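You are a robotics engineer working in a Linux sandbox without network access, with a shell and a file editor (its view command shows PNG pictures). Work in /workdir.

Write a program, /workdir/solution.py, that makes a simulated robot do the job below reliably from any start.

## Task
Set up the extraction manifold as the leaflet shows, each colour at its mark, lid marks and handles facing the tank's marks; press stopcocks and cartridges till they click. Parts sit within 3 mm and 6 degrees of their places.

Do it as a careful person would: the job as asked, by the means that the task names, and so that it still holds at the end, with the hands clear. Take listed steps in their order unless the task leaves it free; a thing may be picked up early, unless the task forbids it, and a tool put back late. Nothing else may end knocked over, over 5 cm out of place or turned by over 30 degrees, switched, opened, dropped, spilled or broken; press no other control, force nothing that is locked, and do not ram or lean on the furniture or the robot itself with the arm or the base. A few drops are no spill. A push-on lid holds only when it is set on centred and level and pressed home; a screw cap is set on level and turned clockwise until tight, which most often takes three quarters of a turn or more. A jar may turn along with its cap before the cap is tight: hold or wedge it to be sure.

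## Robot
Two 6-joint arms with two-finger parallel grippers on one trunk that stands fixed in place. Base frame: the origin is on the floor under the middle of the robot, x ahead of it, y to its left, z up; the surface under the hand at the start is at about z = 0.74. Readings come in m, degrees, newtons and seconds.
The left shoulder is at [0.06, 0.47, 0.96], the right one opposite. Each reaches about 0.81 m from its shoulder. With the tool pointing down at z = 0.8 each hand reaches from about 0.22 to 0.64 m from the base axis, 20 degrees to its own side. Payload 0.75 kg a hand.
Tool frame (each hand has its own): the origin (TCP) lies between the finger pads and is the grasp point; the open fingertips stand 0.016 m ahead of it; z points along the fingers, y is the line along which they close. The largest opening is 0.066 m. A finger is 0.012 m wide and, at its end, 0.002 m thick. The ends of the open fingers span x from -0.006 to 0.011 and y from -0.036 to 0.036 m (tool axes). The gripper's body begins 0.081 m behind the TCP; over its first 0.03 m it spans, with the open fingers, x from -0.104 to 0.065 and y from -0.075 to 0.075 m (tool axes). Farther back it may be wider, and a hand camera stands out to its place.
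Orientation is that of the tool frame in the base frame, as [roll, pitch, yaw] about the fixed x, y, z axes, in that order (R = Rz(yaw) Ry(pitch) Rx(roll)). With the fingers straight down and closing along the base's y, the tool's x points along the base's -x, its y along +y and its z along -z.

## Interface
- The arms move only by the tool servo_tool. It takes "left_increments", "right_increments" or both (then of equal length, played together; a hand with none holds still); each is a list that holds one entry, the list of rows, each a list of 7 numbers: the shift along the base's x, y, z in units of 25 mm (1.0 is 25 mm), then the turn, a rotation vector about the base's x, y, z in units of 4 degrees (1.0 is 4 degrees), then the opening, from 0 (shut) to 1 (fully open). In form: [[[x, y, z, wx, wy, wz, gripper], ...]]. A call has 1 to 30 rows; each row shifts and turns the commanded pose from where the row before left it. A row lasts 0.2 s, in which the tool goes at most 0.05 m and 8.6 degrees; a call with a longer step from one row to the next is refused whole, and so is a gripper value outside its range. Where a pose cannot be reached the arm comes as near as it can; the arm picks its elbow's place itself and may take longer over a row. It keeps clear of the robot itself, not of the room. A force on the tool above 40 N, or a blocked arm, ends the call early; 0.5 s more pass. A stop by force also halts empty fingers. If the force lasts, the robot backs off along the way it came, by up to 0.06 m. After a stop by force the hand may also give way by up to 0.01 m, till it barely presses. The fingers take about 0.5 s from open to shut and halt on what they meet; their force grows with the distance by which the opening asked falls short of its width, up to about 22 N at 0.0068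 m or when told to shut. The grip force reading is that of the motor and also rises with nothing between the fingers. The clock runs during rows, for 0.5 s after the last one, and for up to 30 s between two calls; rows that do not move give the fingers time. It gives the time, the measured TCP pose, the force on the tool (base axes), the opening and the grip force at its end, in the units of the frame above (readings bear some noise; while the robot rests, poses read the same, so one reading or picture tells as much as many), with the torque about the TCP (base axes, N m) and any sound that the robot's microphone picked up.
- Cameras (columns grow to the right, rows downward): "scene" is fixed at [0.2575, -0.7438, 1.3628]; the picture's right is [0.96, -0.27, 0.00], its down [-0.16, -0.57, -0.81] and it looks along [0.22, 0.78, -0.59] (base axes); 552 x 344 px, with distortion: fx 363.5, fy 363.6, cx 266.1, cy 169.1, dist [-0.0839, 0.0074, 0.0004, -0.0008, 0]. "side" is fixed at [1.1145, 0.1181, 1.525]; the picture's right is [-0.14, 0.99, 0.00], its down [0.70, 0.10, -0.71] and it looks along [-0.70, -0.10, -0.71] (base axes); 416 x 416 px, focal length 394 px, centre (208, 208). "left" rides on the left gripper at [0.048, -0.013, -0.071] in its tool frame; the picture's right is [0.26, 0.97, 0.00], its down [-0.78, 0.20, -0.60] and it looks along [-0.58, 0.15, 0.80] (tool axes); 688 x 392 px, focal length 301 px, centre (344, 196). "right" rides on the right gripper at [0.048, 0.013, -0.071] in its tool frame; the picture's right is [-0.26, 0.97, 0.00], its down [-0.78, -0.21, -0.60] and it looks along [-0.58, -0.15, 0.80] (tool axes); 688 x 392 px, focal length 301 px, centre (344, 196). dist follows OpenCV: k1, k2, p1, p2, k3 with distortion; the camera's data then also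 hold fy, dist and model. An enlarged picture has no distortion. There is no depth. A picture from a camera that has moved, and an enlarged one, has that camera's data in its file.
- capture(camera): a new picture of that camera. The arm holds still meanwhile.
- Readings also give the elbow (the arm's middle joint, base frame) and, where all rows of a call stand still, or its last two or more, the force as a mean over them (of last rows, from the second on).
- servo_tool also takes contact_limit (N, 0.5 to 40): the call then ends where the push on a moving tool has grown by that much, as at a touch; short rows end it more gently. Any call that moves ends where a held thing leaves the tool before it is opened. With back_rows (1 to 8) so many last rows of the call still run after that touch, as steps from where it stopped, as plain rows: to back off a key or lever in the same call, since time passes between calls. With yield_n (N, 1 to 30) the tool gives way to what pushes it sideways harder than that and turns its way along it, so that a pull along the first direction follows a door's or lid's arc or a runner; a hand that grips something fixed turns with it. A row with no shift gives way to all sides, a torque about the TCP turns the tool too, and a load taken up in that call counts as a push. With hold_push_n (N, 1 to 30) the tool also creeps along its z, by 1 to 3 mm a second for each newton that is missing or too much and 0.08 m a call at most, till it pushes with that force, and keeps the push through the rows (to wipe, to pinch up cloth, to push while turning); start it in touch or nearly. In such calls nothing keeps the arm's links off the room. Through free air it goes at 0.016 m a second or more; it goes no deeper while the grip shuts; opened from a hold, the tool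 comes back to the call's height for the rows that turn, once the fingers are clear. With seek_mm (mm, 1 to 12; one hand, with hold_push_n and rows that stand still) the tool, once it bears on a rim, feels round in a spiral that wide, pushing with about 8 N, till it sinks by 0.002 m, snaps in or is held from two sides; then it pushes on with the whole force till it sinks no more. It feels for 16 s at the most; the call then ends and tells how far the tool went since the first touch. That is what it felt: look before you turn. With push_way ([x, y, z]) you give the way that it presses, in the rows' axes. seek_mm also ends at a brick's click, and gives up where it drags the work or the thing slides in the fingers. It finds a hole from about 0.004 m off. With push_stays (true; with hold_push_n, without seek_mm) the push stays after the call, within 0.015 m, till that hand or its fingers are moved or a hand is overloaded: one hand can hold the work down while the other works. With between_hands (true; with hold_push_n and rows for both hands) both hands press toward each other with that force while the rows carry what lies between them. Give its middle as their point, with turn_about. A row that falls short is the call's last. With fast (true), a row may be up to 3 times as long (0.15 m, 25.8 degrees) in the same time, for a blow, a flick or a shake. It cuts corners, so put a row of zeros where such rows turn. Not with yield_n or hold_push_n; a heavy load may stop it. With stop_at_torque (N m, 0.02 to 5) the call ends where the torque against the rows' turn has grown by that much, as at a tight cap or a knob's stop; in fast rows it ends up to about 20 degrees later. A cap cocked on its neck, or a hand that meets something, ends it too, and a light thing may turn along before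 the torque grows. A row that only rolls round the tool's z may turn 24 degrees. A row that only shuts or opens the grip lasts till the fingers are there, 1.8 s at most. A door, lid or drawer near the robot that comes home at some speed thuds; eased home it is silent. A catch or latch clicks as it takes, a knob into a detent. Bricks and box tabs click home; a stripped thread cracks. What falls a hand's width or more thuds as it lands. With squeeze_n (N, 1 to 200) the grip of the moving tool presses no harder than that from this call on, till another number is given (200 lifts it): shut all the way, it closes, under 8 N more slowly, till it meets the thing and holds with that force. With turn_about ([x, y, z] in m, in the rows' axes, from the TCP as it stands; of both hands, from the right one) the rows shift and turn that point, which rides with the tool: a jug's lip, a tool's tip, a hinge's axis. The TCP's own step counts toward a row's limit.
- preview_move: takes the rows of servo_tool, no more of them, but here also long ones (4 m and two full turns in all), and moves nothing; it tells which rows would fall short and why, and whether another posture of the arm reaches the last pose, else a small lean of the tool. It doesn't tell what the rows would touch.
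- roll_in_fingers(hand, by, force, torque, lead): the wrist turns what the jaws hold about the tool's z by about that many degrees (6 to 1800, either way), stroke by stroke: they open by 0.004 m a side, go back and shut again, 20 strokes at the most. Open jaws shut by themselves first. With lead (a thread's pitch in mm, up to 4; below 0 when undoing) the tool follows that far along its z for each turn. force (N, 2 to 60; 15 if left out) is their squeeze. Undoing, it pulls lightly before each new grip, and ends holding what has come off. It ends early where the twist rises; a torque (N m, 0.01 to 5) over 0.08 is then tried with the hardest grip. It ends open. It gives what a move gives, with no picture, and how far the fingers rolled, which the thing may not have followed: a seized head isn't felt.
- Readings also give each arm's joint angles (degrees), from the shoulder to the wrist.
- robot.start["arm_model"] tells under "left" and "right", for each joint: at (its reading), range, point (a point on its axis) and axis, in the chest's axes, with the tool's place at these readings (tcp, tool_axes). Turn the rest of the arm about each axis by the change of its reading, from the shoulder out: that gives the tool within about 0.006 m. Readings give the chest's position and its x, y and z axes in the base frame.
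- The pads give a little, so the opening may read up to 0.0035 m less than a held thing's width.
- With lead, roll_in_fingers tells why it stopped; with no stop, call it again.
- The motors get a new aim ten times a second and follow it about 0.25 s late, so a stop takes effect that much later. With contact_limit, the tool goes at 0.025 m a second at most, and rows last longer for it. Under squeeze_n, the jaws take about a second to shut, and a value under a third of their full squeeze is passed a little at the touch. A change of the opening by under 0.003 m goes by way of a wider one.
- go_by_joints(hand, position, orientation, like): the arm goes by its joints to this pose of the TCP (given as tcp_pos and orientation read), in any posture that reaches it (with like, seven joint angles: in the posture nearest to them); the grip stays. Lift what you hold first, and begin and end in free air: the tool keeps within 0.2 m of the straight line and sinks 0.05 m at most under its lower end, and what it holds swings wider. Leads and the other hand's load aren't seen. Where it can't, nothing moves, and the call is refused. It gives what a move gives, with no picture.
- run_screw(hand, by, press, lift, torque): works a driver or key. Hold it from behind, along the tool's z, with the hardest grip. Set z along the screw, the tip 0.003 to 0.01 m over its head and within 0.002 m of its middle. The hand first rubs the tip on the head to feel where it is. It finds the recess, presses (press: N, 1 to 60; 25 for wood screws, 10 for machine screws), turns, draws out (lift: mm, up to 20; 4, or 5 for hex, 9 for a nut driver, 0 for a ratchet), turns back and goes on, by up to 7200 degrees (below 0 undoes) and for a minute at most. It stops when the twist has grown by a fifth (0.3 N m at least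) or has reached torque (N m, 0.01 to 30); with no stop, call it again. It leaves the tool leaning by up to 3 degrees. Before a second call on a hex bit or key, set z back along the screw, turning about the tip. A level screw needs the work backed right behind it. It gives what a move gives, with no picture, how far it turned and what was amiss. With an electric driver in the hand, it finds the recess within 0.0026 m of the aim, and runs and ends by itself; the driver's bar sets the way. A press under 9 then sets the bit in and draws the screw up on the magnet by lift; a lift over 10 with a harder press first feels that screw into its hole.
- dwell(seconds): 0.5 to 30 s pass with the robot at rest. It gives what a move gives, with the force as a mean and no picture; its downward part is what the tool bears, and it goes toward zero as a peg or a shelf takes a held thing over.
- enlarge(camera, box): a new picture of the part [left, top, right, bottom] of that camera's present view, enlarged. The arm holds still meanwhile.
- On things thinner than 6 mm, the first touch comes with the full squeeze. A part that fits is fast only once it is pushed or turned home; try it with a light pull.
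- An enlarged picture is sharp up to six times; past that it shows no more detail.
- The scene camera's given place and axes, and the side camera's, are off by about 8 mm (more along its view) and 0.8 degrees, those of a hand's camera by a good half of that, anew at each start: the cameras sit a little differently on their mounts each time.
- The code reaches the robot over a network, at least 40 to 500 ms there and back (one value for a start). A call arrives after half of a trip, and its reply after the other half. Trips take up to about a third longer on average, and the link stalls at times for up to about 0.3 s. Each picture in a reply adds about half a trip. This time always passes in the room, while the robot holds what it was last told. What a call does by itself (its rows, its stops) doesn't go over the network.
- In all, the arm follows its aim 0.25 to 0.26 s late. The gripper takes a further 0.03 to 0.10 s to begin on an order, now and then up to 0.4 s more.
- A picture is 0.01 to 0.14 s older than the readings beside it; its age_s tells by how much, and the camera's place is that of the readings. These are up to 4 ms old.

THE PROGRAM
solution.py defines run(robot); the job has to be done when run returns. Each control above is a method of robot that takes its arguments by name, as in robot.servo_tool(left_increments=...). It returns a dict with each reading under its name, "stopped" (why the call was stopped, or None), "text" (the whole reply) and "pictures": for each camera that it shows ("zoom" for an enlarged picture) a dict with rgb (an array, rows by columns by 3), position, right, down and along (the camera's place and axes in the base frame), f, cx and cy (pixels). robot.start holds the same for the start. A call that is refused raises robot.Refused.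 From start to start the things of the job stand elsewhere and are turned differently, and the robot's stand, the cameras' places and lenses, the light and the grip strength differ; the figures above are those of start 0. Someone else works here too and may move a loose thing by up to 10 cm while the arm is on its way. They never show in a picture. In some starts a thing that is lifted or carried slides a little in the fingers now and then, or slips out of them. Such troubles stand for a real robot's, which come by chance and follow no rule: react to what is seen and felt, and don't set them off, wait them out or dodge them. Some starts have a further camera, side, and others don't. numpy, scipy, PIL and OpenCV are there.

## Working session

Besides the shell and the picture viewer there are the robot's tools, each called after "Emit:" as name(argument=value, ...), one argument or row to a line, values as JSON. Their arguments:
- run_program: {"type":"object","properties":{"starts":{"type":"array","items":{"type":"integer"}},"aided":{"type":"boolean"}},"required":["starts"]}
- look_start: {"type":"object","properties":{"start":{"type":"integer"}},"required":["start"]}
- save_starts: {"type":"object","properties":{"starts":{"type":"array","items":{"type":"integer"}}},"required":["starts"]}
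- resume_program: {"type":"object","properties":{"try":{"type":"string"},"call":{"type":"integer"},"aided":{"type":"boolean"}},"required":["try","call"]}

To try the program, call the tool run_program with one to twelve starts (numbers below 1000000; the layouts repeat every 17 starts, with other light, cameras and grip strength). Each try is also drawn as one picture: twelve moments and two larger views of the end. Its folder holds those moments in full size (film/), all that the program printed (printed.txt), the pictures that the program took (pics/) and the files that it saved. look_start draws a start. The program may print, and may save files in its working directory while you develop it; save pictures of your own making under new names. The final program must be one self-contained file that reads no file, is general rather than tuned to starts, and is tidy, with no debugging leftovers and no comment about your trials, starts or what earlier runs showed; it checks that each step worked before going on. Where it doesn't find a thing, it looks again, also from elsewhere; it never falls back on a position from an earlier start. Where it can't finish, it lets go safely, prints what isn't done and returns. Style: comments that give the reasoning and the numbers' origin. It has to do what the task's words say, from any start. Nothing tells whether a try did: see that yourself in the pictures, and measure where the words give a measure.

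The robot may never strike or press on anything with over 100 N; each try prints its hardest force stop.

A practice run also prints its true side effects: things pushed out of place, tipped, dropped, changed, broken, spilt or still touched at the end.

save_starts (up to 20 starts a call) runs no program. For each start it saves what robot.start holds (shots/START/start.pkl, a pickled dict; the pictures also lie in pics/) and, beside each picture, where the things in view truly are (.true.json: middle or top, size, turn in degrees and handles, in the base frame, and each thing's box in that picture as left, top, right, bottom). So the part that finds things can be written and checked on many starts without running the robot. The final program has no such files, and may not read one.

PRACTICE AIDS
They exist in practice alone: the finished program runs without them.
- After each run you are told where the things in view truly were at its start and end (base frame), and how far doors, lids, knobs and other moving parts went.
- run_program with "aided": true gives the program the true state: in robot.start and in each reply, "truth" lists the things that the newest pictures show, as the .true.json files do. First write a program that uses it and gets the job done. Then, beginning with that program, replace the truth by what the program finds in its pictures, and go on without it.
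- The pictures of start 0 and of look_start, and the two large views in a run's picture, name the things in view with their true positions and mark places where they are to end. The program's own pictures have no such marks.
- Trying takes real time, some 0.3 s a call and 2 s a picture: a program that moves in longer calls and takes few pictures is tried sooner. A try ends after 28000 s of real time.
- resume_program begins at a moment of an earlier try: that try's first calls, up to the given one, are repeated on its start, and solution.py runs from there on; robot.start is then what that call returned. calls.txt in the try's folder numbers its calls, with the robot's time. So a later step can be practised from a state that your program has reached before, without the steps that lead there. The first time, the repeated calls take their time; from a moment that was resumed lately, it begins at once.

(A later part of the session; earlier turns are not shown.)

```bash
cd /workdir; cat src/a_geometry.py src/b_shapes.py src/c_models.py
```

```text
import contextlib
import functools
import itertools

import cv2
import numpy as np
from scipy.linalg import block_diag
from scipy.spatial.transform import Rotation

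DEG = np.pi / 180
MM = 1e-3
UP = np.array([0.0, 0.0, 1.0])


# ------------------------------------------------------------------------------------------
# Rigid poses: 4 x 4 matrices in metres. Most helpers also take stacks of them.
# ------------------------------------------------------------------------------------------

def unit(v):
    v = np.asarray(v, float)
    return v / (np.linalg.norm(v, axis=-1, keepdims=True) + 1e-12)


def turn(axis, angle):
    """Pose that turns by angle about the x (0), y (1) or z (2) axis."""
    angle = np.asarray(angle, float)
    pose = np.tile(np.eye(4), angle.shape + (1, 1))
    i, j = (axis + 1) % 3, (axis + 2) % 3
    pose[..., i, i] = pose[..., j, j] = np.cos(angle)
    pose[..., j, i] = np.sin(angle)
    pose[..., i, j] = -np.sin(angle)
    return pose


def shift(x=0.0, y=0.0, z=0.0):
    place = np.stack(np.broadcast_arrays(x, y, z), -1).astype(float)
    pose = np.tile(np.eye(4), place.shape[:-1] + (1, 1))
    pose[..., :3, 3] = place
    return pose


def inverse(pose):
    out = np.array(pose, float)
    out[..., :3, :3] = np.swapaxes(pose[..., :3, :3], -1, -2)
    out[..., :3, 3] = -(out[..., :3, :3] @ pose[..., :3, 3:])[..., 0]
    return out


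def carry(pose, points):
    """Points given in the pose's frame, expressed in the outer frame."""
    points = np.asarray(points)
    if points.ndim == 1:
        return pose[..., :3, :3] @ points + pose[..., :3, 3]
    return points @ np.swapaxes(pose[..., :3, :3], -1, -2) + pose[..., None, :3, 3]


def nudged(pose, step):
    """The pose shifted by step[:3] and turned about its own origin by step[3:] (outer axes)."""
    out = pose.copy()
    out[:3, :3] = cv2.Rodrigues(np.array(step[3:], float))[0] @ pose[:3, :3]
    out[:3, 3] += step[:3]
    return out


def step_between(start, end):
    """The step with which nudged() takes start to end."""
    return np.r_[end[:3, 3] - start[:3, 3],
                 Rotation.from_matrix(end[:3, :3] @ start[:3, :3].T).as_rotvec()]


def apart(a, b):
    """Distance and angle between two poses."""
    step = step_between(a, b)
    return np.linalg.norm(step[:3]), np.linalg.norm(step[3:])


def angle_between(a, b):
    return np.arccos(np.clip(np.sum(unit(a) * unit(b), -1), -1, 1))


def heading(v):
    return np.arctan2(v[..., 1], v[..., 0])


def wrapped(angle):
    return (angle + np.pi) % (2 * np.pi) - np.pi


def twists(axes, points, origin):
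    """How a pose at the origin steps (rows) for a turn about each axis (columns)."""
    return np.c_[cross(axes, origin - points), axes].T


def step_rates(pivot, origin):
    """Turns the step of a pose at the pivot into that of one at the origin that goes along with it."""
    return np.c_[np.eye(6, 3), twists(np.eye(3), pivot, origin)]


def cross(a, b):
    """np.cross for rows of three, without its overhead."""
    return np.stack([a[..., 1] * b[..., 2] - a[..., 2] * b[..., 1],
                     a[..., 2] * b[..., 0] - a[..., 0] * b[..., 2],
                     a[..., 0] * b[..., 1] - a[..., 1] * b[..., 0]], -1)


# ------------------------------------------------------------------------------------------
# Shapes: every thing is a few convex solids, which serve both for seeing and for keeping clear.
# ------------------------------------------------------------------------------------------

# Paints, by rank: where two meet in a picture, the edge is sought by the one named first.
RED, YELLOW, GREEN, BLUE, DARK, SLATE, WHITE, GREY, PLAIN = range(9)
COLOURS = {RED: "red", YELLOW: "yellow", GREEN: "green", BLUE: "blue"}


class Block:
    """A convex solid with eight corners (mm), numbered like a cube's: 4 x + 2 y + z."""
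    FACES = ((0, 1, 3, 2), (4, 6, 7, 5), (0, 4, 5, 1), (2, 3, 7, 6), (0, 2, 6, 4), (1, 5, 7, 3))
    sunk = 0

    def __init__(self, paint, corners):
        self.paint = paint
        self.corners = corners = np.asarray(corners, float) * MM
        planes = []
        for a, b, c, d in self.FACES:
            normal = unit(cross(corners[c] - corners[a], corners[d] - corners[b]) / MM ** 2)
            normal *= np.sign(normal @ (corners[a] - corners.mean(0)))
            planes.append(np.r_[normal, (corners @ normal).max()])
        self.planes = np.array(planes)
        points, ways = [], []
        for a, bit in itertools.product(range(8), (1, 2, 4)):
            along = corners[a | bit] - corners[a]
            length = np.linalg.norm(along)
            under_print = not a & 1 and np.linalg.norm(corners[a | 1] - corners[a]) < 0.5 * MM
            if length > 2 * MM and not under_print:
                count = int(np.sqrt(length / MM) * 1.2)
                points += [corners[a] + along * (k + 0.7) / (count + 0.4) for k in range(count)]
                ways += [along / length] * count
        self.edges = np.array(points), np.array(ways)

    def skin(self, spacing):
        """Points all over the surface, at most spacing apart."""
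        c = self.corners.reshape(2, 2, 2, 3)
        lengths = [np.linalg.norm(np.diff(c, axis=k), axis=-1).max() for k in range(3)]
        grid = np.stack(np.meshgrid(*[np.linspace(0, 1, int(n / spacing) + 2) for n in lengths]), -1)
        grid = grid.reshape(-1, 3)
        grid = grid[((grid == 0) | (grid == 1)).any(1)]
        share = np.stack([1 - grid, grid], -1)
        return np.einsum("ni,nj,nk,ijkd->nd", share[:, 0], share[:, 1], share[:, 2], c)


def box(paint, xs, ys, zs):
    return Block(paint, list(itertools.product(xs, ys, zs)))


def span(size, middle=0.0):
    return middle - size / 2, middle + size / 2


class Round:
    """A cylinder or cut cone (mm) along the z of its frame; rims tells which rims show an edge.
    A sunk one lies in a hollow, and shows through that much of the solids round it."""

    def __init__(self, paint, zs, radius, top_radius=None, at=(0, 0), frame=np.eye(4), rims=(0, 1), sunk=0):
        self.paint, self.sunk = paint, sunk * MM
        self.frame = frame @ shift(at[0] * MM, at[1] * MM)
        self.zs = np.array(zs, float) * MM
        self.radii = np.array([radius, radius if top_radius is None else top_radius], float) * MM
        self.slope = np.diff(self.radii)[0] / np.diff(self.zs)[0]
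        around = turn(2, np.arange(16) * np.pi / 8)
        outward, tangent = around[:, :3, 0], around[:, :3, 1]
        sides = np.c_[outward - self.slope * UP, np.full(16, self.radii[0] - self.slope * self.zs[0])]
        planes = np.r_[sides / np.hypot(1, self.slope), [[0, 0, -1, -self.zs[0]], [0, 0, 1, self.zs[1]]]]
        normals = planes[:, :3] @ self.frame[:3, :3].T
        self.planes = np.c_[normals, planes[:, 3] + normals @ self.frame[:3, 3]]
        rings = [carry(self.frame, outward * r + UP * z) for r, z in zip(self.radii, self.zs)]
        self.corners = np.concatenate(rings)
        self.edges = (np.array([rings[k] for k in rims]).reshape(-1, 3),
                      np.tile(tangent @ self.frame[:3, :3].T, (len(rims), 1)))
        count = int(np.sqrt(np.diff(self.zs)[0] / MM) * 1.8) if np.diff(self.zs)[0] > 2 * MM else 0
        self.shares = (np.arange(count) + 0.7) / (count + 0.4)

    def flanks(self, eye):
        """Points and directions along the two lines at which the eye's rays graze the side."""
        local = (eye - self.frame[:3, 3]) @ self.frame[:3, :3]
        grazing = (self.radii[0] + self.slope * (local[2] - self.zs[0])) / (np.hypot(*local[:2]) + 1e-9)
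        if abs(grazing) > 0.95 or not len(self.shares):
            return np.zeros((0, 3)), np.zeros((0, 3))
        angles = np.arctan2(local[1], local[0]) + np.arccos(grazing) * np.array([-1, 1])
        outward = np.cos(angles)[:, None] * self.frame[:3, 0] + np.sin(angles)[:, None] * self.frame[:3, 1]
        low, high = [self.frame[:3, 3] + outward * r + self.frame[:3, 2] * z
                     for r, z in zip(self.radii, self.zs)]
        points = low[:, None] + (high - low)[:, None] * self.shares[:, None]
        return points.reshape(-1, 3), np.repeat(unit(high - low), len(self.shares), 0)

    def skin(self, spacing):
        low, high = self.corners.reshape(2, 16, 3)[:, ::1 if self.radii.max() > 1.3 * spacing else 2]
        shares = np.linspace(0, 1, int(np.diff(self.zs)[0] / spacing) + 2)
        return (low + (high - low) * shares[:, None, None]).reshape(-1, 3)


class Shape:
    """Several solids in one frame. Unseen ones, like glass, only count for keeping clear."""

    def __init__(self, solids, unseen=(), glazed=False):
        self.solids, self.glazed = list(solids), glazed
        self.bodies = [s for s in self.solids + list(unseen) if np.ptp(s.corners, axis=0).min() > 0.5 * MM]
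        self.planes = np.concatenate([s.planes for s in self.solids]).astype(np.float32)
        self.first_plane = np.cumsum([0] + [len(s.planes) for s in self.solids])
        self.paints = np.array([s.paint for s in self.solids])
        self.corners = np.concatenate([s.corners for s in self.solids + list(unseen)])
        self.middle = (self.corners.min(0) + self.corners.max(0)) / 2
        self.half = np.ptp(self.corners, axis=0) / 2
        self.radius = np.linalg.norm(self.corners - self.middle, axis=1).max()
        self.edges = [np.concatenate(part) for part in zip(*[s.edges for s in self.solids if not s.sunk])]

    def skin(self):
        return np.concatenate([body.skin(np.clip(self.radius / 10, 4 * MM, 12 * MM)) for body in self.bodies])

    def encloses(self, point):
        return self.glazed and (np.abs(point - self.middle) < self.half - 20 * MM).all()

    def cast(self, eye, points, shrink=0.0):
        """Where the ray from the eye to each point first meets the shape (1: at the point), and the paint."""
        normals = self.planes[:, :3]
        room = (self.planes[:, 3] - shrink - normals @ eye).astype(np.float32)[:, None]
        rate = normals @ (points - eye).astype(np.float32).T + np.float32(1e-12)
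        reach = room / rate
        ins, outs = np.where(rate < 0, reach, np.float32(0)), np.where(rate > 0, reach, np.float32(1e9))
        hits = np.empty((len(self.solids), len(points)), np.float32)
        for k, (a, b) in enumerate(zip(self.first_plane, self.first_plane[1:])):
            enter = ins[a:b].max(0)
            hits[k] = np.where(enter < outs[a:b].min(0), enter, np.inf)
            if self.solids[k].sunk:
                hits[k] -= self.solids[k].sunk / np.linalg.norm(points - eye, axis=1)
        nearest = hits.min(0)
        return nearest, np.where(np.isfinite(nearest), self.paints[hits.argmin(0)], PLAIN)

    def lines(self, eye):
        """Points and directions on all lines that may show as an edge from the eye."""
        parts = [self.edges] + [s.flanks(eye) for s in self.solids if isinstance(s, Round)]
        parts += [(s.edges[0] + s.sunk * unit(eye - s.edges[0]), s.edges[1]) for s in self.solids if s.sunk]
        return [np.concatenate(part) for part in zip(*parts)]

    def distances(self, points, far):
        """How far outside the shape each point lies (on the low side near corners), up to far."""
        out = np.full(len(points), far, np.float32)
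        near = np.flatnonzero((np.abs(points - self.middle) < self.half + far).all(1))
        if len(near):
            close = points[near].T
            for body in self.bodies:
                out[near] = np.minimum(out[near], (body.planes[:, :3] @ close - body.planes[:, 3:]).max(0))
        return out


# ------------------------------------------------------------------------------------------
# The things. Sizes are in mm, measured on the parts by fitting outlines to close-up pictures.
# Each frame has z up from the foot, x along the row of four, and the marks on the -y side.
# ------------------------------------------------------------------------------------------

BENCH = 0.74
SEATS = {RED: -60, YELLOW: -20, GREEN: 20, BLUE: 60}  # marks 1 to 4 along the tank, rack and lid
BOARD_TOP = 8
TANK_FLOOR, TANK_RIM = 16, 110
POST_X, POST_TOP, RACK_FLOOR, RACK_DECK = 94, 90, 4, 50
LID_UNDERSIDE, LID_TOP, PORT_TOP = 22.8, 32.8, 40.8
TUBE_TOP, STOPCOCK_TOP, CARTRIDGE_TOP = 82, 29, 73
TIP, PLUG = 7, 6  # the length of the tips of stopcocks and cartridges, and how deep they plug in


def tank_shape():
    marks = [box(colour, span(22, x), span(12.7, -42.7), (8.1, 8.2)) for colour, x in SEATS.items()]
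    glass = [box(PLAIN, span(236), span(5, side * 27.5), (8, TANK_RIM)) for side in (-1, 1)]
    glass += [box(PLAIN, span(5, side * 115.5), span(60), (8, TANK_RIM)) for side in (-1, 1)]
    gauge = [Round(PLAIN, span(21), 21, frame=shift(140 * MM, 0, 72 * MM) @ turn(0, 90 * DEG)),
             box(PLAIN, (118, 149), (-9, 27), (26, 52))]
    base = [box(DARK, span(256), span(110), (0, 8)), box(WHITE, span(170), span(17, -42.7), (8, 8.1))]
    return Shape(base + marks + gauge, glass, glazed=True)


def rack_shape():
    plates = [box(WHITE, span(222), span(46), zs) for zs in ((0, RACK_FLOOR), (15, 18), (47, RACK_DECK))]
    posts = [Round(WHITE, (RACK_DECK, POST_TOP), 6, at=(side * POST_X, 0)) for side in (-1, 1)]
    holes = [Round(PLAIN, (RACK_DECK, RACK_DECK + 0.1), 8.5, at=(x, 0), rims=(1,)) for x in SEATS.values()]
    return Shape(plates + posts + holes)


def lid_shape():
    marks = [box(colour, span(21, x), span(10, -21), (LID_TOP, LID_TOP + 0.1)) for colour, x in SEATS.items()]
    ports = [Round(DARK, (LID_TOP, PORT_TOP), 5.75, at=(x, 0)) for x in SEATS.values()]
    legs = [Round(DARK, (4, LID_UNDERSIDE), 3.75, at=at, rims=()) for at in itertools.product(span(217), span(40))]
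    underneath = box(PLAIN, span(222), span(46), (0, LID_UNDERSIDE))
    return Shape([box(WHITE, span(236), span(60), (LID_UNDERSIDE, LID_TOP))] + marks + ports + legs, [underneath])


def tube_shape(colour):
    bore = Round(PLAIN, (76, 76.05), 8.1, rims=())  # seen from inside, the band is too dull to count
    return Shape([Round(colour, (60, 76), 8.1), bore], [Round(PLAIN, (0, TUBE_TOP), 8)])


def tip_solids():
    return [Round(WHITE, (0, 0.6), 1.5, 2.1, rims=(0,)), Round(WHITE, (0.6, TIP), 2.1, rims=())]


def stopcock_shape(colour):
    hub = Round(colour, (4.5, 10), 4, frame=shift(z=14 * MM) @ turn(0, 90 * DEG), rims=())
    handle = box(colour, span(15.6), (-13.8, -10), span(5.2, 14))
    socket = Round(SLATE, (27.45, 27.5), 2.6, rims=(1,), sunk=3)
    return Shape(tip_solids() + [Round(WHITE, (TIP, 21), 6.5), Round(WHITE, (21, STOPCOCK_TOP), 6), socket, hub, handle])


def cartridge_shape(colour):
    return Shape(tip_solids() + [
        Round(WHITE, (TIP, 11), 4, 8, rims=(0,)), Round(WHITE, (11, 49), 8, rims=(0,)), Round(colour, (49, 65), 8.1),
        Round(WHITE, (65, 71), 8, rims=()), Round(WHITE, (71, CARTRIDGE_TOP), 10)])


CUPS = (-78, -26, 26, 78)


def tube_board_shape():
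    plate = [box(GREY, span(260), span(250), (7.7, BOARD_TOP)), box(WHITE, span(90), span(13, -117), (8, 8.1))]
    return Shape(plate + [Round(SLATE, (8, 29), 12, at=(x, -75)) for x in CUPS],
                 [box(PLAIN, span(260), span(250), (0, 8))] + [Round(PLAIN, (29, 32), 12, at=(x, -75)) for x in CUPS])


def cartridge_board_shape():
    plate = [box(GREY, span(220), span(170), (7.7, BOARD_TOP)), box(WHITE, span(90), span(14, -77), (8, 8.1))]
    stands = [(x, y, radius, top) for x in CUPS for y, radius, top in ((50, 12, 35), (-35, 6, 18))]
    rims = [Round(PLAIN, (top, top + 3), radius, at=(x, y)) for x, y, radius, top in stands]
    return Shape(plate + [Round(SLATE, (8, top), radius, at=(x, y)) for x, y, radius, top in stands],
                 [box(PLAIN, span(220), span(170), (0, 8))] + rims)


def leaflet_shape():
    """A sheet that leans back on its easel, taken as one wedge."""
    return Shape([Block(WHITE, [(x, y, z) for x in span(420) for y, z in ((-96, 0), (90, 265), (96, 0), (96, 265))])])


LEAFLET_FOOT = box(WHITE, span(420), (-96, -56), (0, 1))  # the sheet's lowest strip, as if it lay flat

# The beam that carries the arms, their feet on it, and the mast behind them.
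TRUNK = Shape([box(DARK, (-200, 175), span(1200), (0, 835)), box(DARK, (-200, -40), span(100), (835, 1600))]
              + [Round(DARK, (835, 1000), 95, at=(60, y)) for y in span(940)])
FOREARM_SHAPE = Shape([Round(DARK, (-30, 330), 40)])

# A hand's frame has the tool's axes and its origin midway between the very ends of the fingers.
FINGERTIPS = shift(3 * MM, 0, 16 * MM)
# Cuts through a finger: z, its extent in x, and how far its inner and outer face lie beyond the gap.
FINGER_CUTS = [(0, (-5, 5), (0, 1.6)), (-22, (-12.1, 9.6), (1.9, 11)), (-45, (-19.5, 14.4), (3.8, 19.5)),
               (-64, (-26, 20), (4, 23)), (-97, (-30, 24), (2, 24))]


def finger_solids(gap, pieces):
    return [Block(DARK, [(cut[1][i], side * (gap / MM / 2 + cut[2][j]), cut[0])
                         for i in (0, 1) for j in (0, 1) for cut in (back, front)])
            for front, back in zip(FINGER_CUTS, FINGER_CUTS[1:pieces + 1]) for side in (-1, 1)]


class Hand:
    """A gripper at one opening: as a body, as what hides things from its own camera, and as points."""

    def __init__(self, gap):
        fingers = finger_solids(gap, 4)
        knuckles = shift(13 * MM, 0, -66 * MM) @ turn(0, 90 * DEG)
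        bulges = [Round(DARK, span(21.4, side * (gap / MM / 2 + 15)), 11.5, frame=knuckles) for side in (-1, 1)]
        rail, motor = box(DARK, (-28, 20), span(150), (-127, -97)), box(DARK, span(64), span(56), (-215, -127))
        housing = box(DARK, (-108, -28), span(50), (-162, -112))
        camera = box(DARK, (20, 63), span(48), (-107, -81))
        self.body = Shape(fingers + bulges + [rail, motor, housing, camera])
        self.screen = Shape(fingers + bulges + [rail])
        # Points stand sparser away from the tips, and each then stands for a ball of half that spacing.
        spacings = [2.5, 2.5, 5, 5] + [8] * 6 + [14] * 4
        skins = [solid.skin(spacing * MM) for solid, spacing in zip(self.body.solids, spacings)]
        self.points = np.concatenate(skins)
        self.radii = np.interp(-self.points[:, 2], [0.015, 0.045, 0.1], [0, 1 * MM, 7 * MM])

    @staticmethod
    @functools.lru_cache(None)
    def _of(millimetres):
        return Hand(millimetres * MM)

    @staticmethod
    def at(gap):
        return Hand._of(max(0, round(gap / MM)))
```

```bash
cd /workdir; cat src/g_cell.py src/i_plan.py
```

```text
# ------------------------------------------------------------------------------------------
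# The work cell: what is where, looking at it, and moving through it without touching anything.
# ------------------------------------------------------------------------------------------

ROOMY = 20 * MM  # more room than this is not told apart
FOUND = 0.5      # the merit from which a fit is believed


class Thing:
    def __init__(self, name, shape, plate=None, flat=False):
        self.name, self.shape = name, shape
        self.plate = plate  # the level oblong by which a large thing is first spotted
        self.flat = flat    # known to stand flat on the bench
        self.pose = None
        self.lost = True    # not seen yet, or no longer seen at that pose
        self.seated = False

    @property
    def middle(self):
        return carry(self.pose, self.shape.middle)

    @property
    def corners(self):
        return carry(self.pose, self.shape.corners)

    @property
    def prior(self):
        """How well its pose, when no hand holds it, is known before a new look."""
        return belief(15, 2, 0.2, 6) if self.flat or (self.seated and self.plate) else belief(10, 3, 6, 8)

    def resting(self):
        """Its pose if it stood level, and how sure that is: others may stand on a board or half on it."""
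        level = shift(*self.pose[:2, 3], BENCH + (0 if self.flat else 4 * MM)) @ turn(2, heading(self.pose[:3, 0]))
        return level, belief(1e3, 0.3, 0.1, 1e3) if self.flat else belief(1e3, 6, 10, 1e3)


class Cell:
    def __init__(self, robot):
        self.arms = self.left, self.right = Arm(robot, "left"), Arm(robot, "right")
        self.tank = Tank()
        self.rack, self.lid = Rack(self.tank), Lid(self.tank)
        self.boards = [Thing(name, shape, shape.solids[0], flat=True) for name, shape in
                       (("tube board", tube_board_shape()), ("cartridge board", cartridge_board_shape()))]
        self.leaflet = Thing("leaflet", leaflet_shape(), LEAFLET_FOOT, flat=True)
        self.tubes = [Tube(colour, self.rack) for colour in COLOURS]
        self.stopcocks = [Stopcock(colour, self.lid) for colour in COLOURS]
        self.cartridges = [Cartridge(colour, self.lid) for colour in COLOURS]
        self.large = [self.tank, self.lid, self.rack] + self.boards + [self.leaflet]
        self.small = self.tubes + self.stopcocks + self.cartridges
        self.random = np.random.default_rng(0)

    def other(self, arm):
        return self.left if arm is self.right else self.right

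    def holder(self, thing):
        return next((arm for arm in self.arms if arm.load is thing), None)

    def known(self, but=()):
        return [thing for thing in self.large + self.small if thing.pose is not None and thing not in but]

    def manifold(self):
        return [self.tank] + [part for part in self.known() if part.seated]

    def place(self, thing, pose):
        """Note a new pose of the thing; what is assembled with it goes along."""
        if thing.pose is not None and thing in self.manifold():
            change = pose @ inverse(thing.pose)
            for other in self.manifold():
                other.pose, other.lost = change @ other.pose, False
        thing.pose, thing.lost = pose, False
        arm = self.holder(thing)
        if arm:
            arm.in_hand = inverse(arm.hand) @ pose

    def lose(self, thing):
        for other in self.manifold() if thing in self.manifold() else [thing]:
            other.lost = True

    @property
    def clicks(self):
        return self.left.clicks + self.right.clicks

    # ---- keeping clear ----

    def obstacles(self, but=(), arm=None):
        """(shape, pose) of all known things but some, and of an arm."""
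        found = [(thing.shape, thing.pose) for thing in self.known(but)] + [(TRUNK, np.eye(4))]
        if arm:
            found += [(Hand.at(arm.gap).body, arm.hand), (FOREARM_SHAPE, arm.linkage.base @ links(arm.joints)[1])]
        return found

    @staticmethod
    def room(points, radii, obstacles, bench=True, most=ROOMY):
        """For each set of balls (sets by points by 3), the least distance to the obstacles and the bench."""
        flat = points.reshape(-1, 3)
        far = most + np.max(radii)
        distances = np.minimum(flat[:, 2] - BENCH if bench else far, np.full(len(flat), far))
        x, y, z = np.ascontiguousarray(flat.T)
        low, high = np.array([x.min(), y.min(), z.min()]), np.array([x.max(), y.max(), z.max()])
        for shape, pose in obstacles:
            middle, half = carry(pose, shape.middle), np.abs(pose[:3, :3]) @ shape.half + far
            if (middle - half < high).all() and (middle + half > low).all():
                near = np.flatnonzero(np.abs(z - middle[2]) < half[2])
                near = near[(np.abs(x[near] - middle[0]) < half[0]) & (np.abs(y[near] - middle[1]) < half[1])]
                distances[near] = np.minimum(distances[near], shape.distances(carry(inverse(pose), flat[near]), far))
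        return np.minimum((distances.reshape(points.shape[:-1]) - radii).min(-1), most)

    def room_along(self, arm, path):
        """The room that the arm and its load have at each of these joint angles."""
        obstacles = self.obstacles([arm.load], self.other(arm))
        hand, hands = Hand.at(max(arm.gap, arm.opening)), arm.linkage.hand(path)
        points, radii = hand.points[::2], hand.radii[::2]
        if arm.load:
            skin = carry(arm.in_hand, arm.load.shape.skin)
            points, radii = np.r_[points, skin], np.r_[radii, np.zeros(len(skin))]
        forearm = carry(arm.linkage.base @ links(path)[1], np.outer(np.linspace(0, FOREARM, 12), UP))
        return np.minimum(self.room(carry(hands, points), radii, obstacles), self.room(forearm, 40 * MM, obstacles))

    def go(self, arm, goal):
        """Move to the joint angles: directly, by a raised way, or by a detour."""
        start = arm.joints
        ends = self.room_along(arm, np.array([start, goal]))

        def passable(corners):
            path = np.vstack([arm.joint_line(a, b, 0.5) for a, b in zip(corners, corners[1:])])
            rows = np.arange(len(path))
            # Where an end is tight, the room may grow gradually from there.
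            needed = np.minimum(np.minimum(ends[0] + 2 * MM * rows, ends[1] + 2 * MM * rows[::-1]), ROOMY) - 4 * MM
            return all((self.room_along(arm, path[k::3]) > needed[k::3]).all() for k in range(min(3, len(path))))

        def ways():
            yield []
            raised = np.array([0, -1, 0, 0, 0.6, 0]) * DEG
            for a, b in sorted(itertools.product((0, 7, 15, 28), repeat=2), key=sum)[1:]:
                yield [start + a * raised] * (a > 0) + [goal + b * raised] * (b > 0)
            for k in range(80):
                spread = np.array([8, 10, 15, 15, 15, 15]) * DEG * (1 + k / 40)
                yield [end + 18 * raised + self.random.normal(0, spread) for end in (start, goal)]

        for vias in ways():
            corners = [start] + [np.clip(via, *JOINT_RANGE * 0.96) for via in vias] + [goal]
            if passable(corners):
                arm.follow(np.vstack([arm.joint_line(a, b) for a, b in zip(corners, corners[1:])]))
                return
        raise Trouble(f"no free way for the {arm.side} arm")

    def park(self, arm):
        """Out to the arm's own side, high, fingers down, unless it is about there."""
        if arm.hand[1, 3] * arm.mirror > -0.3 or arm.hand[2, 3] < 1.04:
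            self.go(arm, np.array([20 * arm.mirror, -25, 105, 0, 90, -20 * arm.mirror]) * DEG)

    # ---- looking ----

    def view(self, arm, points=None, margin=0.0):
        """A picture enlarged to the points with a margin (m) round them, or else the whole picture."""
        box = None
        if points is not None:
            whole = View(arm.wide, arm.linkage.camera(arm.joints))
            pixels, depth = whole.project(points)
            border = (margin * whole.focal / depth)[:, None]
            low, high = np.clip([(pixels - border).min(0), (pixels + border).max(0)], 0, whole.size)
            size = whole.size * np.clip(((high - low) / whole.size).max(), 1 / 6, 1)  # sharp up to six times
            if size[0] < 0.9 * whole.size[0]:
                corner = np.clip((low + high - size) / 2, 0, whole.size - size - 0.01)
                box = np.r_[corner, corner + size]
        return self.view_of(arm, arm.picture(box))

    def view_of(self, arm, picture):
        view = View(picture, arm.linkage.camera(arm.joints), arm.gains)
        other = self.other(arm)
        view.arm, view.joints = arm, arm.joints
        view.hands = view.screens = [(Hand.at(arm.gap).screen, arm.hand), (Hand.at(other.gap).body, other.hand)]
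        return view

    def screen(self, view, thing=None):
        """Let all else that may stand before the thing hide it in the view."""
        view.screens = view.hands + [(t.shape, t.pose) for t in self.known([thing]) if not t.lost]
        return view

    def fit(self, view, thing, reach, prior=None):
        """Fit the thing in the view, within reach of where it is thought to be."""
        self.screen(view, thing)
        prior = thing.prior if prior is None else prior
        if not reach:
            return refine(view, thing.shape, thing.pose, prior, 0.8 * MM)
        guess = slide(view, thing.shape, thing.pose, reach, max(1 * MM, reach / 20), level=False)[0]
        guesses = [guess] + [thing.pose] * bool(apart(guess, thing.pose)[0] > 2 * MM)
        fit = max((refine(view, thing.shape, guess, prior, 3 * MM, thing.pose) for guess in guesses),
                  key=lambda f: f.merit)
        return refine(view, thing.shape, fit.pose, prior, 1.5 * MM, thing.pose)


# ------------------------------------------------------------------------------------------
# Choosing grasps. A part must be taken as it lies and set down upright, far from the shoulders,
# so one grasp seldom serves for both. Then it goes from hand to hand, once or twice.
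# ------------------------------------------------------------------------------------------

APPROACH = 45 * MM  # the straight last stretch toward a grasp
EASY_ROOM = 5 * MM  # about twice what the hand misses its aim by
HANDOVER_COST, STOPOVER_COST = 1.5, 2.5
AROUND = 24         # grasps round an axis, 15 degrees apart


def strain(value, easy, impossible):
    """A cost: none while the value is easy, up to 1 at the impossible, and infinite beyond."""
    share = np.nan_to_num((easy - value) / (easy - impossible), nan=2)
    return np.where(share > 1, np.inf, np.maximum(share, 0) ** 2)


def reach(arm, hands):
    """Cost of passing through a few hand poses, given along the stack's last axis."""
    q = np.nan_to_num(arm.linkage.posture(hands), nan=np.pi)
    margin = np.minimum(q - JOINT_RANGE[0], JOINT_RANGE[1] - q).min(-1)
    # A nearly straight elbow or wrist needs large joint moves for small corrections.
    cost = (strain(margin / DEG, 19, 4) + strain(q[..., 2] / DEG, 50, 26)
            + 0.08 * (q[..., 3] ** 2 + 0.5 * q[..., 5] ** 2))
    return cost.max(-1) + strain(np.ptp(q, axis=-2).max(-1) / DEG, 30, 70)


class Grasps:
    """Hand poses in a part's frame, each with the width gripped and a cost."""

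    def __init__(self, poses, widths, costs):
        self.poses = poses.reshape(-1, 4, 4)
        self.widths, self.costs = [np.broadcast_to(v, poses.shape[:-2]).ravel() for v in (widths, costs)]

    def __add__(self, other):
        return Grasps(*[np.concatenate(pair) for pair in zip(vars(self).values(), vars(other).values())])

    def __getitem__(self, index):
        return Grasps(self.poses[index], self.widths[index], self.costs[index])

    def plus(self, costs):
        return Grasps(self.poses, self.widths, self.costs + costs)

    def cheapest(self, count):
        order = np.argsort(self.costs, kind="stable")[:count]
        return self[order[np.isfinite(self.costs[order])]]


def round_grasps(x, height, width, leans, cost=0.0, deep=4, around=np.arange(AROUND) * 360 / AROUND):
    """Grasps across an upright cylinder (mm). Lean 0 comes from above, 90 from the side; the hand's
    camera may be on either side, and the fingertips reach deep beyond the axis."""
    lean, flip, side = np.meshgrid(leans, [0, 180], around, indexing="ij")
    poses = (shift(x * MM, 0, height * MM) @ turn(2, side * DEG) @ turn(1, (180 - lean) * DEG)
             @ turn(2, flip * DEG) @ shift(z=deep * MM))
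    return Grasps(poses, width * MM, cost(lean, flip) if callable(cost) else cost)


class Relay:
    """The ways to pass a part from grasps of one arm to grasps of the other. costs begins as a
    hopeful guess from reach alone; check() works one pair out in full."""
    TURNS = Rotation.random(500, random_state=0).as_matrix()

    def __init__(self, cell, part, giver, given, taken):
        self.cell, self.part, self.arms, self.sets = cell, part, (giver, cell.other(giver)), (given, taken)
        self.sites = shift(np.resize([0.36, 0.44], len(self.TURNS)), 0, 1.0 + part.shape.radius / 2)
        self.sites[:, :3, :3] = self.TURNS
        self.sites = self.sites @ shift(*-part.shape.middle)
        self.reaches = [reach(arm, (self.sites @ grasps.poses[:, None])[:, :, None]).astype(np.float32)
                        for arm, grasps in zip(self.arms, self.sets)]
        facing = angle_between(given.poses[:, None, :3, 2], taken.poses[:, :3, 2]) / DEG
        along = np.abs(given.poses[:, None, :3, 3] - taken.poses[:, :3, 3]).max(-1)
        self.fixed = given.costs[:, None] + taken.costs + strain(facing, 110, 55) + strain(along, 12 * MM, 6 * MM)
        self.costs = self.fixed + [(row + self.reaches[1]).min(1) for row in self.reaches[0]]
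        self.checked = {}

    def check(self, i, j):
        pair = self.sets[0][i], self.sets[1][j]
        between = inverse(pair[0].poses[0]) @ pair[1].poses[0]
        spare, backs = 2 * self.part.spare, shift(z=np.array([0, -0.2, -0.5]) * APPROACH)
        room = ROOMY
        for holder, mover, pose in ((pair[0], pair[1], between), (pair[1], pair[0], inverse(between))):
            still = [(Hand.at(holder.widths[0]).body, np.eye(4))]
            for gap, poses in ((mover.widths[0], pose[None]), (mover.widths[0] + spare, pose @ backs)):
                hand = Hand.at(gap)
                if room > 0:
                    room = min(room, self.cell.room(carry(poses, hand.points), hand.radii, still, bench=False).min())
        cost, site = self.fixed[i, j] + 2 * strain(room, EASY_ROOM, 1 * MM), None
        if np.isfinite(cost):
            sites = self.sites[np.argsort(self.reaches[0][i] + self.reaches[1][j])[:6]]
            extra = np.zeros(len(sites))
            for arm, grasp in zip(self.arms, pair):
                hands, hand = (sites @ grasp.poses[0])[:, None] @ shift(z=[-APPROACH, 0]), Hand.at(WIDE_OPEN / 2)
                room = self.cell.room(carry(hands, hand.points[::5]), hand.radii[::5], self.cell.obstacles([self.part]))
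                extra += reach(arm, hands) + strain(room.min(1), ROOMY, ROOMY / 2)
            cost, site = cost + extra.min(), sites[extra.argmin()]
        self.costs[i, j], self.checked[i, j] = cost, site


class Plan:
    """How a part gets to its seat: the first grasp and, unless that will do, the site to which the
    part is taken, for the other hand's grasp or else to be laid down there."""

    def __init__(self, cost=np.inf, arm=None, grasp=None, next_grasp=None, site=None):
        self.cost, self.arm, self.grasp, self.next_grasp, self.site = cost, arm, grasp, next_grasp, site

    def __lt__(self, other):
        return self.cost < other.cost


class Planner:
    def __init__(self, cell):
        self.cell = cell
        self.finishes = {}

    def crowding(self, part, hands, widths, costs):
        """The costs with what it adds that the opened hand comes near other things at these poses."""
        obstacles, room = self.cell.obstacles([part]), np.where(np.isfinite(costs), ROOMY, 0)
        for width in np.unique(widths):
            hand = Hand.at(part.opening(width))
            # A thin sample of the hand's points comes first, as it rules out most poses.
            for k, stride in [(0, 15), (0, 1)] + [(k, 3) for k in range(1, hands.shape[1])]:
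                left = np.flatnonzero((widths == width) & (room > 0))
                for some in np.array_split(left, len(left) // (60 * stride) + 1) if len(left) else ():
                    points = carry(hands[some, k], hand.points[::stride])
                    room[some] = np.minimum(room[some], Cell.room(points, hand.radii[::stride], obstacles, most=EASY_ROOM))
        return costs + 2 * strain(room, EASY_ROOM, 0.5 * MM)

    def picking(self, arm, part, grasps, pose):
        """Cost of taking the part with each grasp from this pose, or of laying it there."""
        at = pose @ grasps.poses
        way = at[:, None] @ shift(z=np.array([0, -0.4, -1]) * APPROACH)
        costs = reach(arm, np.concatenate([way, (shift(z=part.lift) @ at)[:, None]], 1))
        return self.crowding(part, way, grasps.widths, costs + np.where(np.isfinite(grasps.costs), 0, np.inf))

    def placing(self, arm, part, at, widths):
        """Cost of seating the part with the hand ending at each of these poses in the frame of its base."""
        way = part.base.pose @ shift(z=np.array([0, 0.15, 0.4, 1]) * part.hover) @ at[:, None]
        return self.crowding(part, way[:, :3], np.broadcast_to(widths, len(at)), reach(arm, way))

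    def finishing(self, arm, part):
        """Cost of seating the part with each of its grasps, in the best of its seats."""
        base, costs = self.finishes.get((arm, part), (None, None))
        if base is None or np.abs(base - part.base.pose).max() > 0.012:
            grasps = part.grasps
            costs, seating = np.full(len(grasps.costs), np.inf), part.seating(grasps.poses)
            stride = AROUND if part.round else 1
            for seat, penalty in zip(part.seats[::stride], part.seat_costs[::stride]):
                tried = np.flatnonzero(np.isfinite(seating + grasps.costs) & (costs > penalty))
                if len(tried):
                    found = self.placing(arm, part, seat @ grasps.poses[tried], grasps.widths[tried])
                    costs[tried] = np.minimum(costs[tried], found + penalty)
                if part.round:
                    costs = np.repeat(costs.reshape(-1, AROUND).min(1), AROUND)
            self.finishes[arm, part] = base, costs = part.base.pose, costs + seating
        return costs

    def seat_for(self, arm, part):
        """The best seat for the part as the arm holds it, and its cost."""
        grasp = inverse(arm.in_hand)
        costs = self.placing(arm, part, part.seats @ grasp, arm.gap) + part.seat_costs + part.seating(grasp)
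        return part.seats[costs.argmin()], costs.min()

    def relayed(self, part, arm, sets):
        """The best plan through these sets of grasps, held by the arm and the other one in turn."""
        if not all(len(grasps.costs) for grasps in sets):
            return Plan()
        relays = [Relay(self.cell, part, giver, given, taken)
                  for giver, given, taken in zip((arm, self.cell.other(arm)), sets, sets[1:])]
        best = Plan()
        for count in range(2500):
            totals = relays[0].costs.min(0) + (relays[1].costs.min(1) if len(relays) > 1 else 0)
            j = totals.argmin()
            if totals[j] + HANDOVER_COST * len(relays) >= best.cost or (count > 300 and best.arm):
                break
            pairs = [(relays[0].costs[:, j].argmin(), j)] + [(j, relay.costs[j].argmin()) for relay in relays[1:]]
            for relay, pair in zip(relays, pairs):
                if pair not in relay.checked:
                    relay.check(*pair)
            cost = sum(relay.costs[pair] for relay, pair in zip(relays, pairs)) + HANDOVER_COST * len(relays)
            if cost < best.cost:
                best = Plan(cost - 1e-6, arm, sets[0][pairs[0][0]], sets[1][j], relays[0].checked[pairs[0]])
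        return best

    def plan(self, part):
        cell, grasps, holder = self.cell, part.grasps, self.cell.holder(part)
        ends = {arm: grasps.plus(self.finishing(arm, part)) for arm in cell.arms}
        if holder:
            starts = self.holds(part)
            # A little keener on the grasp in hand than on a fresh one, so that it isn't passed to and fro.
            plans = [Plan(self.seat_for(holder, part)[1] - 1, holder, starts[holder])]
        else:
            pickings = {arm: self.picking(arm, part, grasps, part.pose) for arm in cell.arms}
            if part.round:  # all grasps round its axis lead on alike, so only the best of each ring counts
                for rings in (costs.reshape(-1, AROUND) for costs in pickings.values()):
                    rings[rings > rings.min(1, keepdims=True)] = np.inf
            starts = {arm: grasps.plus(costs).cheapest(120) for arm, costs in pickings.items()}
            direct = {arm: ends[arm].plus(costs).cheapest(1) for arm, costs in pickings.items()}
            plans = [Plan()] + [Plan(best.costs[0], arm, best) for arm, best in direct.items() if len(best.costs)]
        for handovers, (arm, start) in itertools.product((1, 2), starts.items()):
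            last = ends[cell.other(arm) if handovers == 1 else arm].cheapest(250)
            least = np.min(start.costs, initial=np.inf) + np.min(last.costs, initial=np.inf) + HANDOVER_COST * handovers
            if part.light and least + 0.7 * handovers < min(plans).cost:
                plans.append(self.relayed(part, arm, [start] + [self.middles(part)] * (handovers - 1) + [last]))
        finish = min(end.costs.min() for end in ends.values())
        if min(plans).cost > finish + STOPOVER_COST + 2 * HANDOVER_COST * part.light:
            plans.append(self.stopover(part, {arm: grasps.plus(finish + 1.5 * HANDOVER_COST) for arm in cell.arms}
                                       if part.light else ends))
        return min(plans)

    def middles(self, part):
        return part.grasps.plus(self.cell.random.uniform(0, 0.5, len(part.grasps.costs))).cheapest(150)

    def pinches(self, arm, part, count=40000):
        """Rough grasps from any side, in which a small part may turn: good only for moving it aside."""
        random = self.cell.random
        hands = (turn(2, random.uniform(0, 360, count) * DEG) @ turn(0, random.normal(0, 16, count) * DEG)
                 @ turn(1, random.uniform(105, 255, count) * DEG))
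        heights = part.shape.middle[2] * random.uniform(0.45, 1.7, count)
        hands[:, :3, 3] = carry(part.pose, np.outer(heights, UP)) + 3 * MM * hands[:, :3, 2]
        hands = hands[np.isfinite(reach(arm, hands[:, None]))][:4000]
        skin = carry(inverse(hands) @ part.pose, part.shape.skin)
        half = np.max(np.abs(skin[..., 1]) * (np.abs(skin[..., 0]) < 6 * MM) * (skin[..., 2] < 0), 1)
        widths = np.floor(half / (2 * MM)) * 4 * MM
        return Grasps(inverse(part.pose) @ hands, widths, 0.5 + 2 * strain(widths, 12 * MM, 57 * MM))

    def holds(self, part):
        """For each arm, the best ways to hold the part as it is now, whatever is to follow."""
        holder = self.cell.holder(part)
        if holder:
            return {holder: Grasps(inverse(holder.in_hand), holder.gap, 0.0)}
        sets = {arm: part.grasps + self.pinches(arm, part) if part.light else part.grasps for arm in self.cell.arms}
        return {arm: grasps.plus(self.picking(arm, part, grasps, part.pose)).cheapest(40) for arm, grasps in sets.items()}

    def free_places(self, part):
        """Poses of the part just over the bench, clear of all else and among the things, so not near its edge."""
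        cell, holder = self.cell, self.cell.holder(part)
        around = np.concatenate([thing.corners for thing in cell.known() if thing.flat])
        low, high = around.min(0), around.max(0)
        attitudes = [part.pose if part.light else np.eye(4)]
        attitudes += [turn(1, np.pi) @ holder.in_hand] if holder and part.light else []
        for k in range(8000):
            pose = turn(2, cell.random.uniform(0, 2 * np.pi)) @ attitudes[k % len(attitudes)]
            pose[:3, 3] = cell.random.uniform(low, high)
            pose[2, 3] += BENCH + 1.5 * MM - carry(pose, part.shape.corners)[:, 2].min()
            skin = carry(pose, part.shape.skin[::3])
            if ((skin > low) & (skin < high))[:, :2].all() and cell.room(skin, 0, cell.obstacles([part]), False) > 12 * MM:
                yield pose

    def stopover(self, part, onward=None):
        """The best plan to lay the part down elsewhere, from where it is to go on with one of the onward grasps."""
        holds, plans = {arm: grasps for arm, grasps in self.holds(part).items() if len(grasps.costs)}, [Plan()]
        for site in itertools.islice(self.free_places(part), 150 * len(holds)):
            options = [(arm, grasps.plus(self.picking(arm, part, grasps, site))) for arm, grasps in holds.items()]
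            plan = min(Plan(grasps.costs.min(), arm, grasps.cheapest(1), site=site) for arm, grasps in options)
            plan.cost += STOPOVER_COST
            if plan < min(plans):
                if onward:
                    plan.cost += min((grasps.costs + self.picking(arm, part, grasps, site)).min()
                                     for arm, grasps in onward.items())
                plans.append(plan)
            if len(plans) > 25 and min(plans) < Plan():
                break
        return min(plans)

    def vantage(self, arm, part, count=2000):
        """Joint angles from which the arm's camera shows the part on its base, crosswise to the other camera."""
        cell, other = self.cell, self.cell.other(arm)
        target = part.middle + (part.pose[:3, 3] - part.middle) / 2
        around, roll = cell.random.uniform(0, 2 * np.pi, (2, count))
        slant, far = cell.random.uniform(25, 75, count) * DEG, cell.random.uniform(0.17, 0.3, count) + part.shape.radius
        # The target is put 18 degrees up in the picture, above the fingers.
        cameras = (shift(*target) @ turn(2, around) @ turn(1, np.pi - slant) @ turn(2, roll) @ shift(z=-far)
                   @ turn(0, -18 * DEG))
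        hands = cameras @ inverse(arm.linkage.lens)
        joints = arm.linkage.posture(hands)
        parallel = unit(target - cameras[:, :3, 3]) @ unit(target - other.linkage.camera(other.joints)[:3, 3])
        costs = reach(arm, hands[:, None]) + 2 * parallel ** 2 + 0.3 * np.nan_to_num(np.abs(joints - arm.joints)).max(1)
        choices = []
        for k in np.argsort(costs)[:min(300, np.isfinite(costs).sum())]:
            if len(choices) < 50 and cell.room_along(arm, joints[k][None])[0] > 0.9 * ROOMY:
                with arm.supposing(joints[k]):
                    view = cell.view_of(arm, arm.wide)
                shown = [Outline(cell.screen(view, t), t.shape, t.pose).points for t in (part, part.base)]
                counts = [np.sum(np.linalg.norm(points - target, axis=1) < part.shape.radius + 0.04) for points in shown]
                choices.append((costs[k] - 2.5 * np.log(np.add(counts, 3)).sum(), k))
        return [joints[k] for _, k in sorted(choices)]
```

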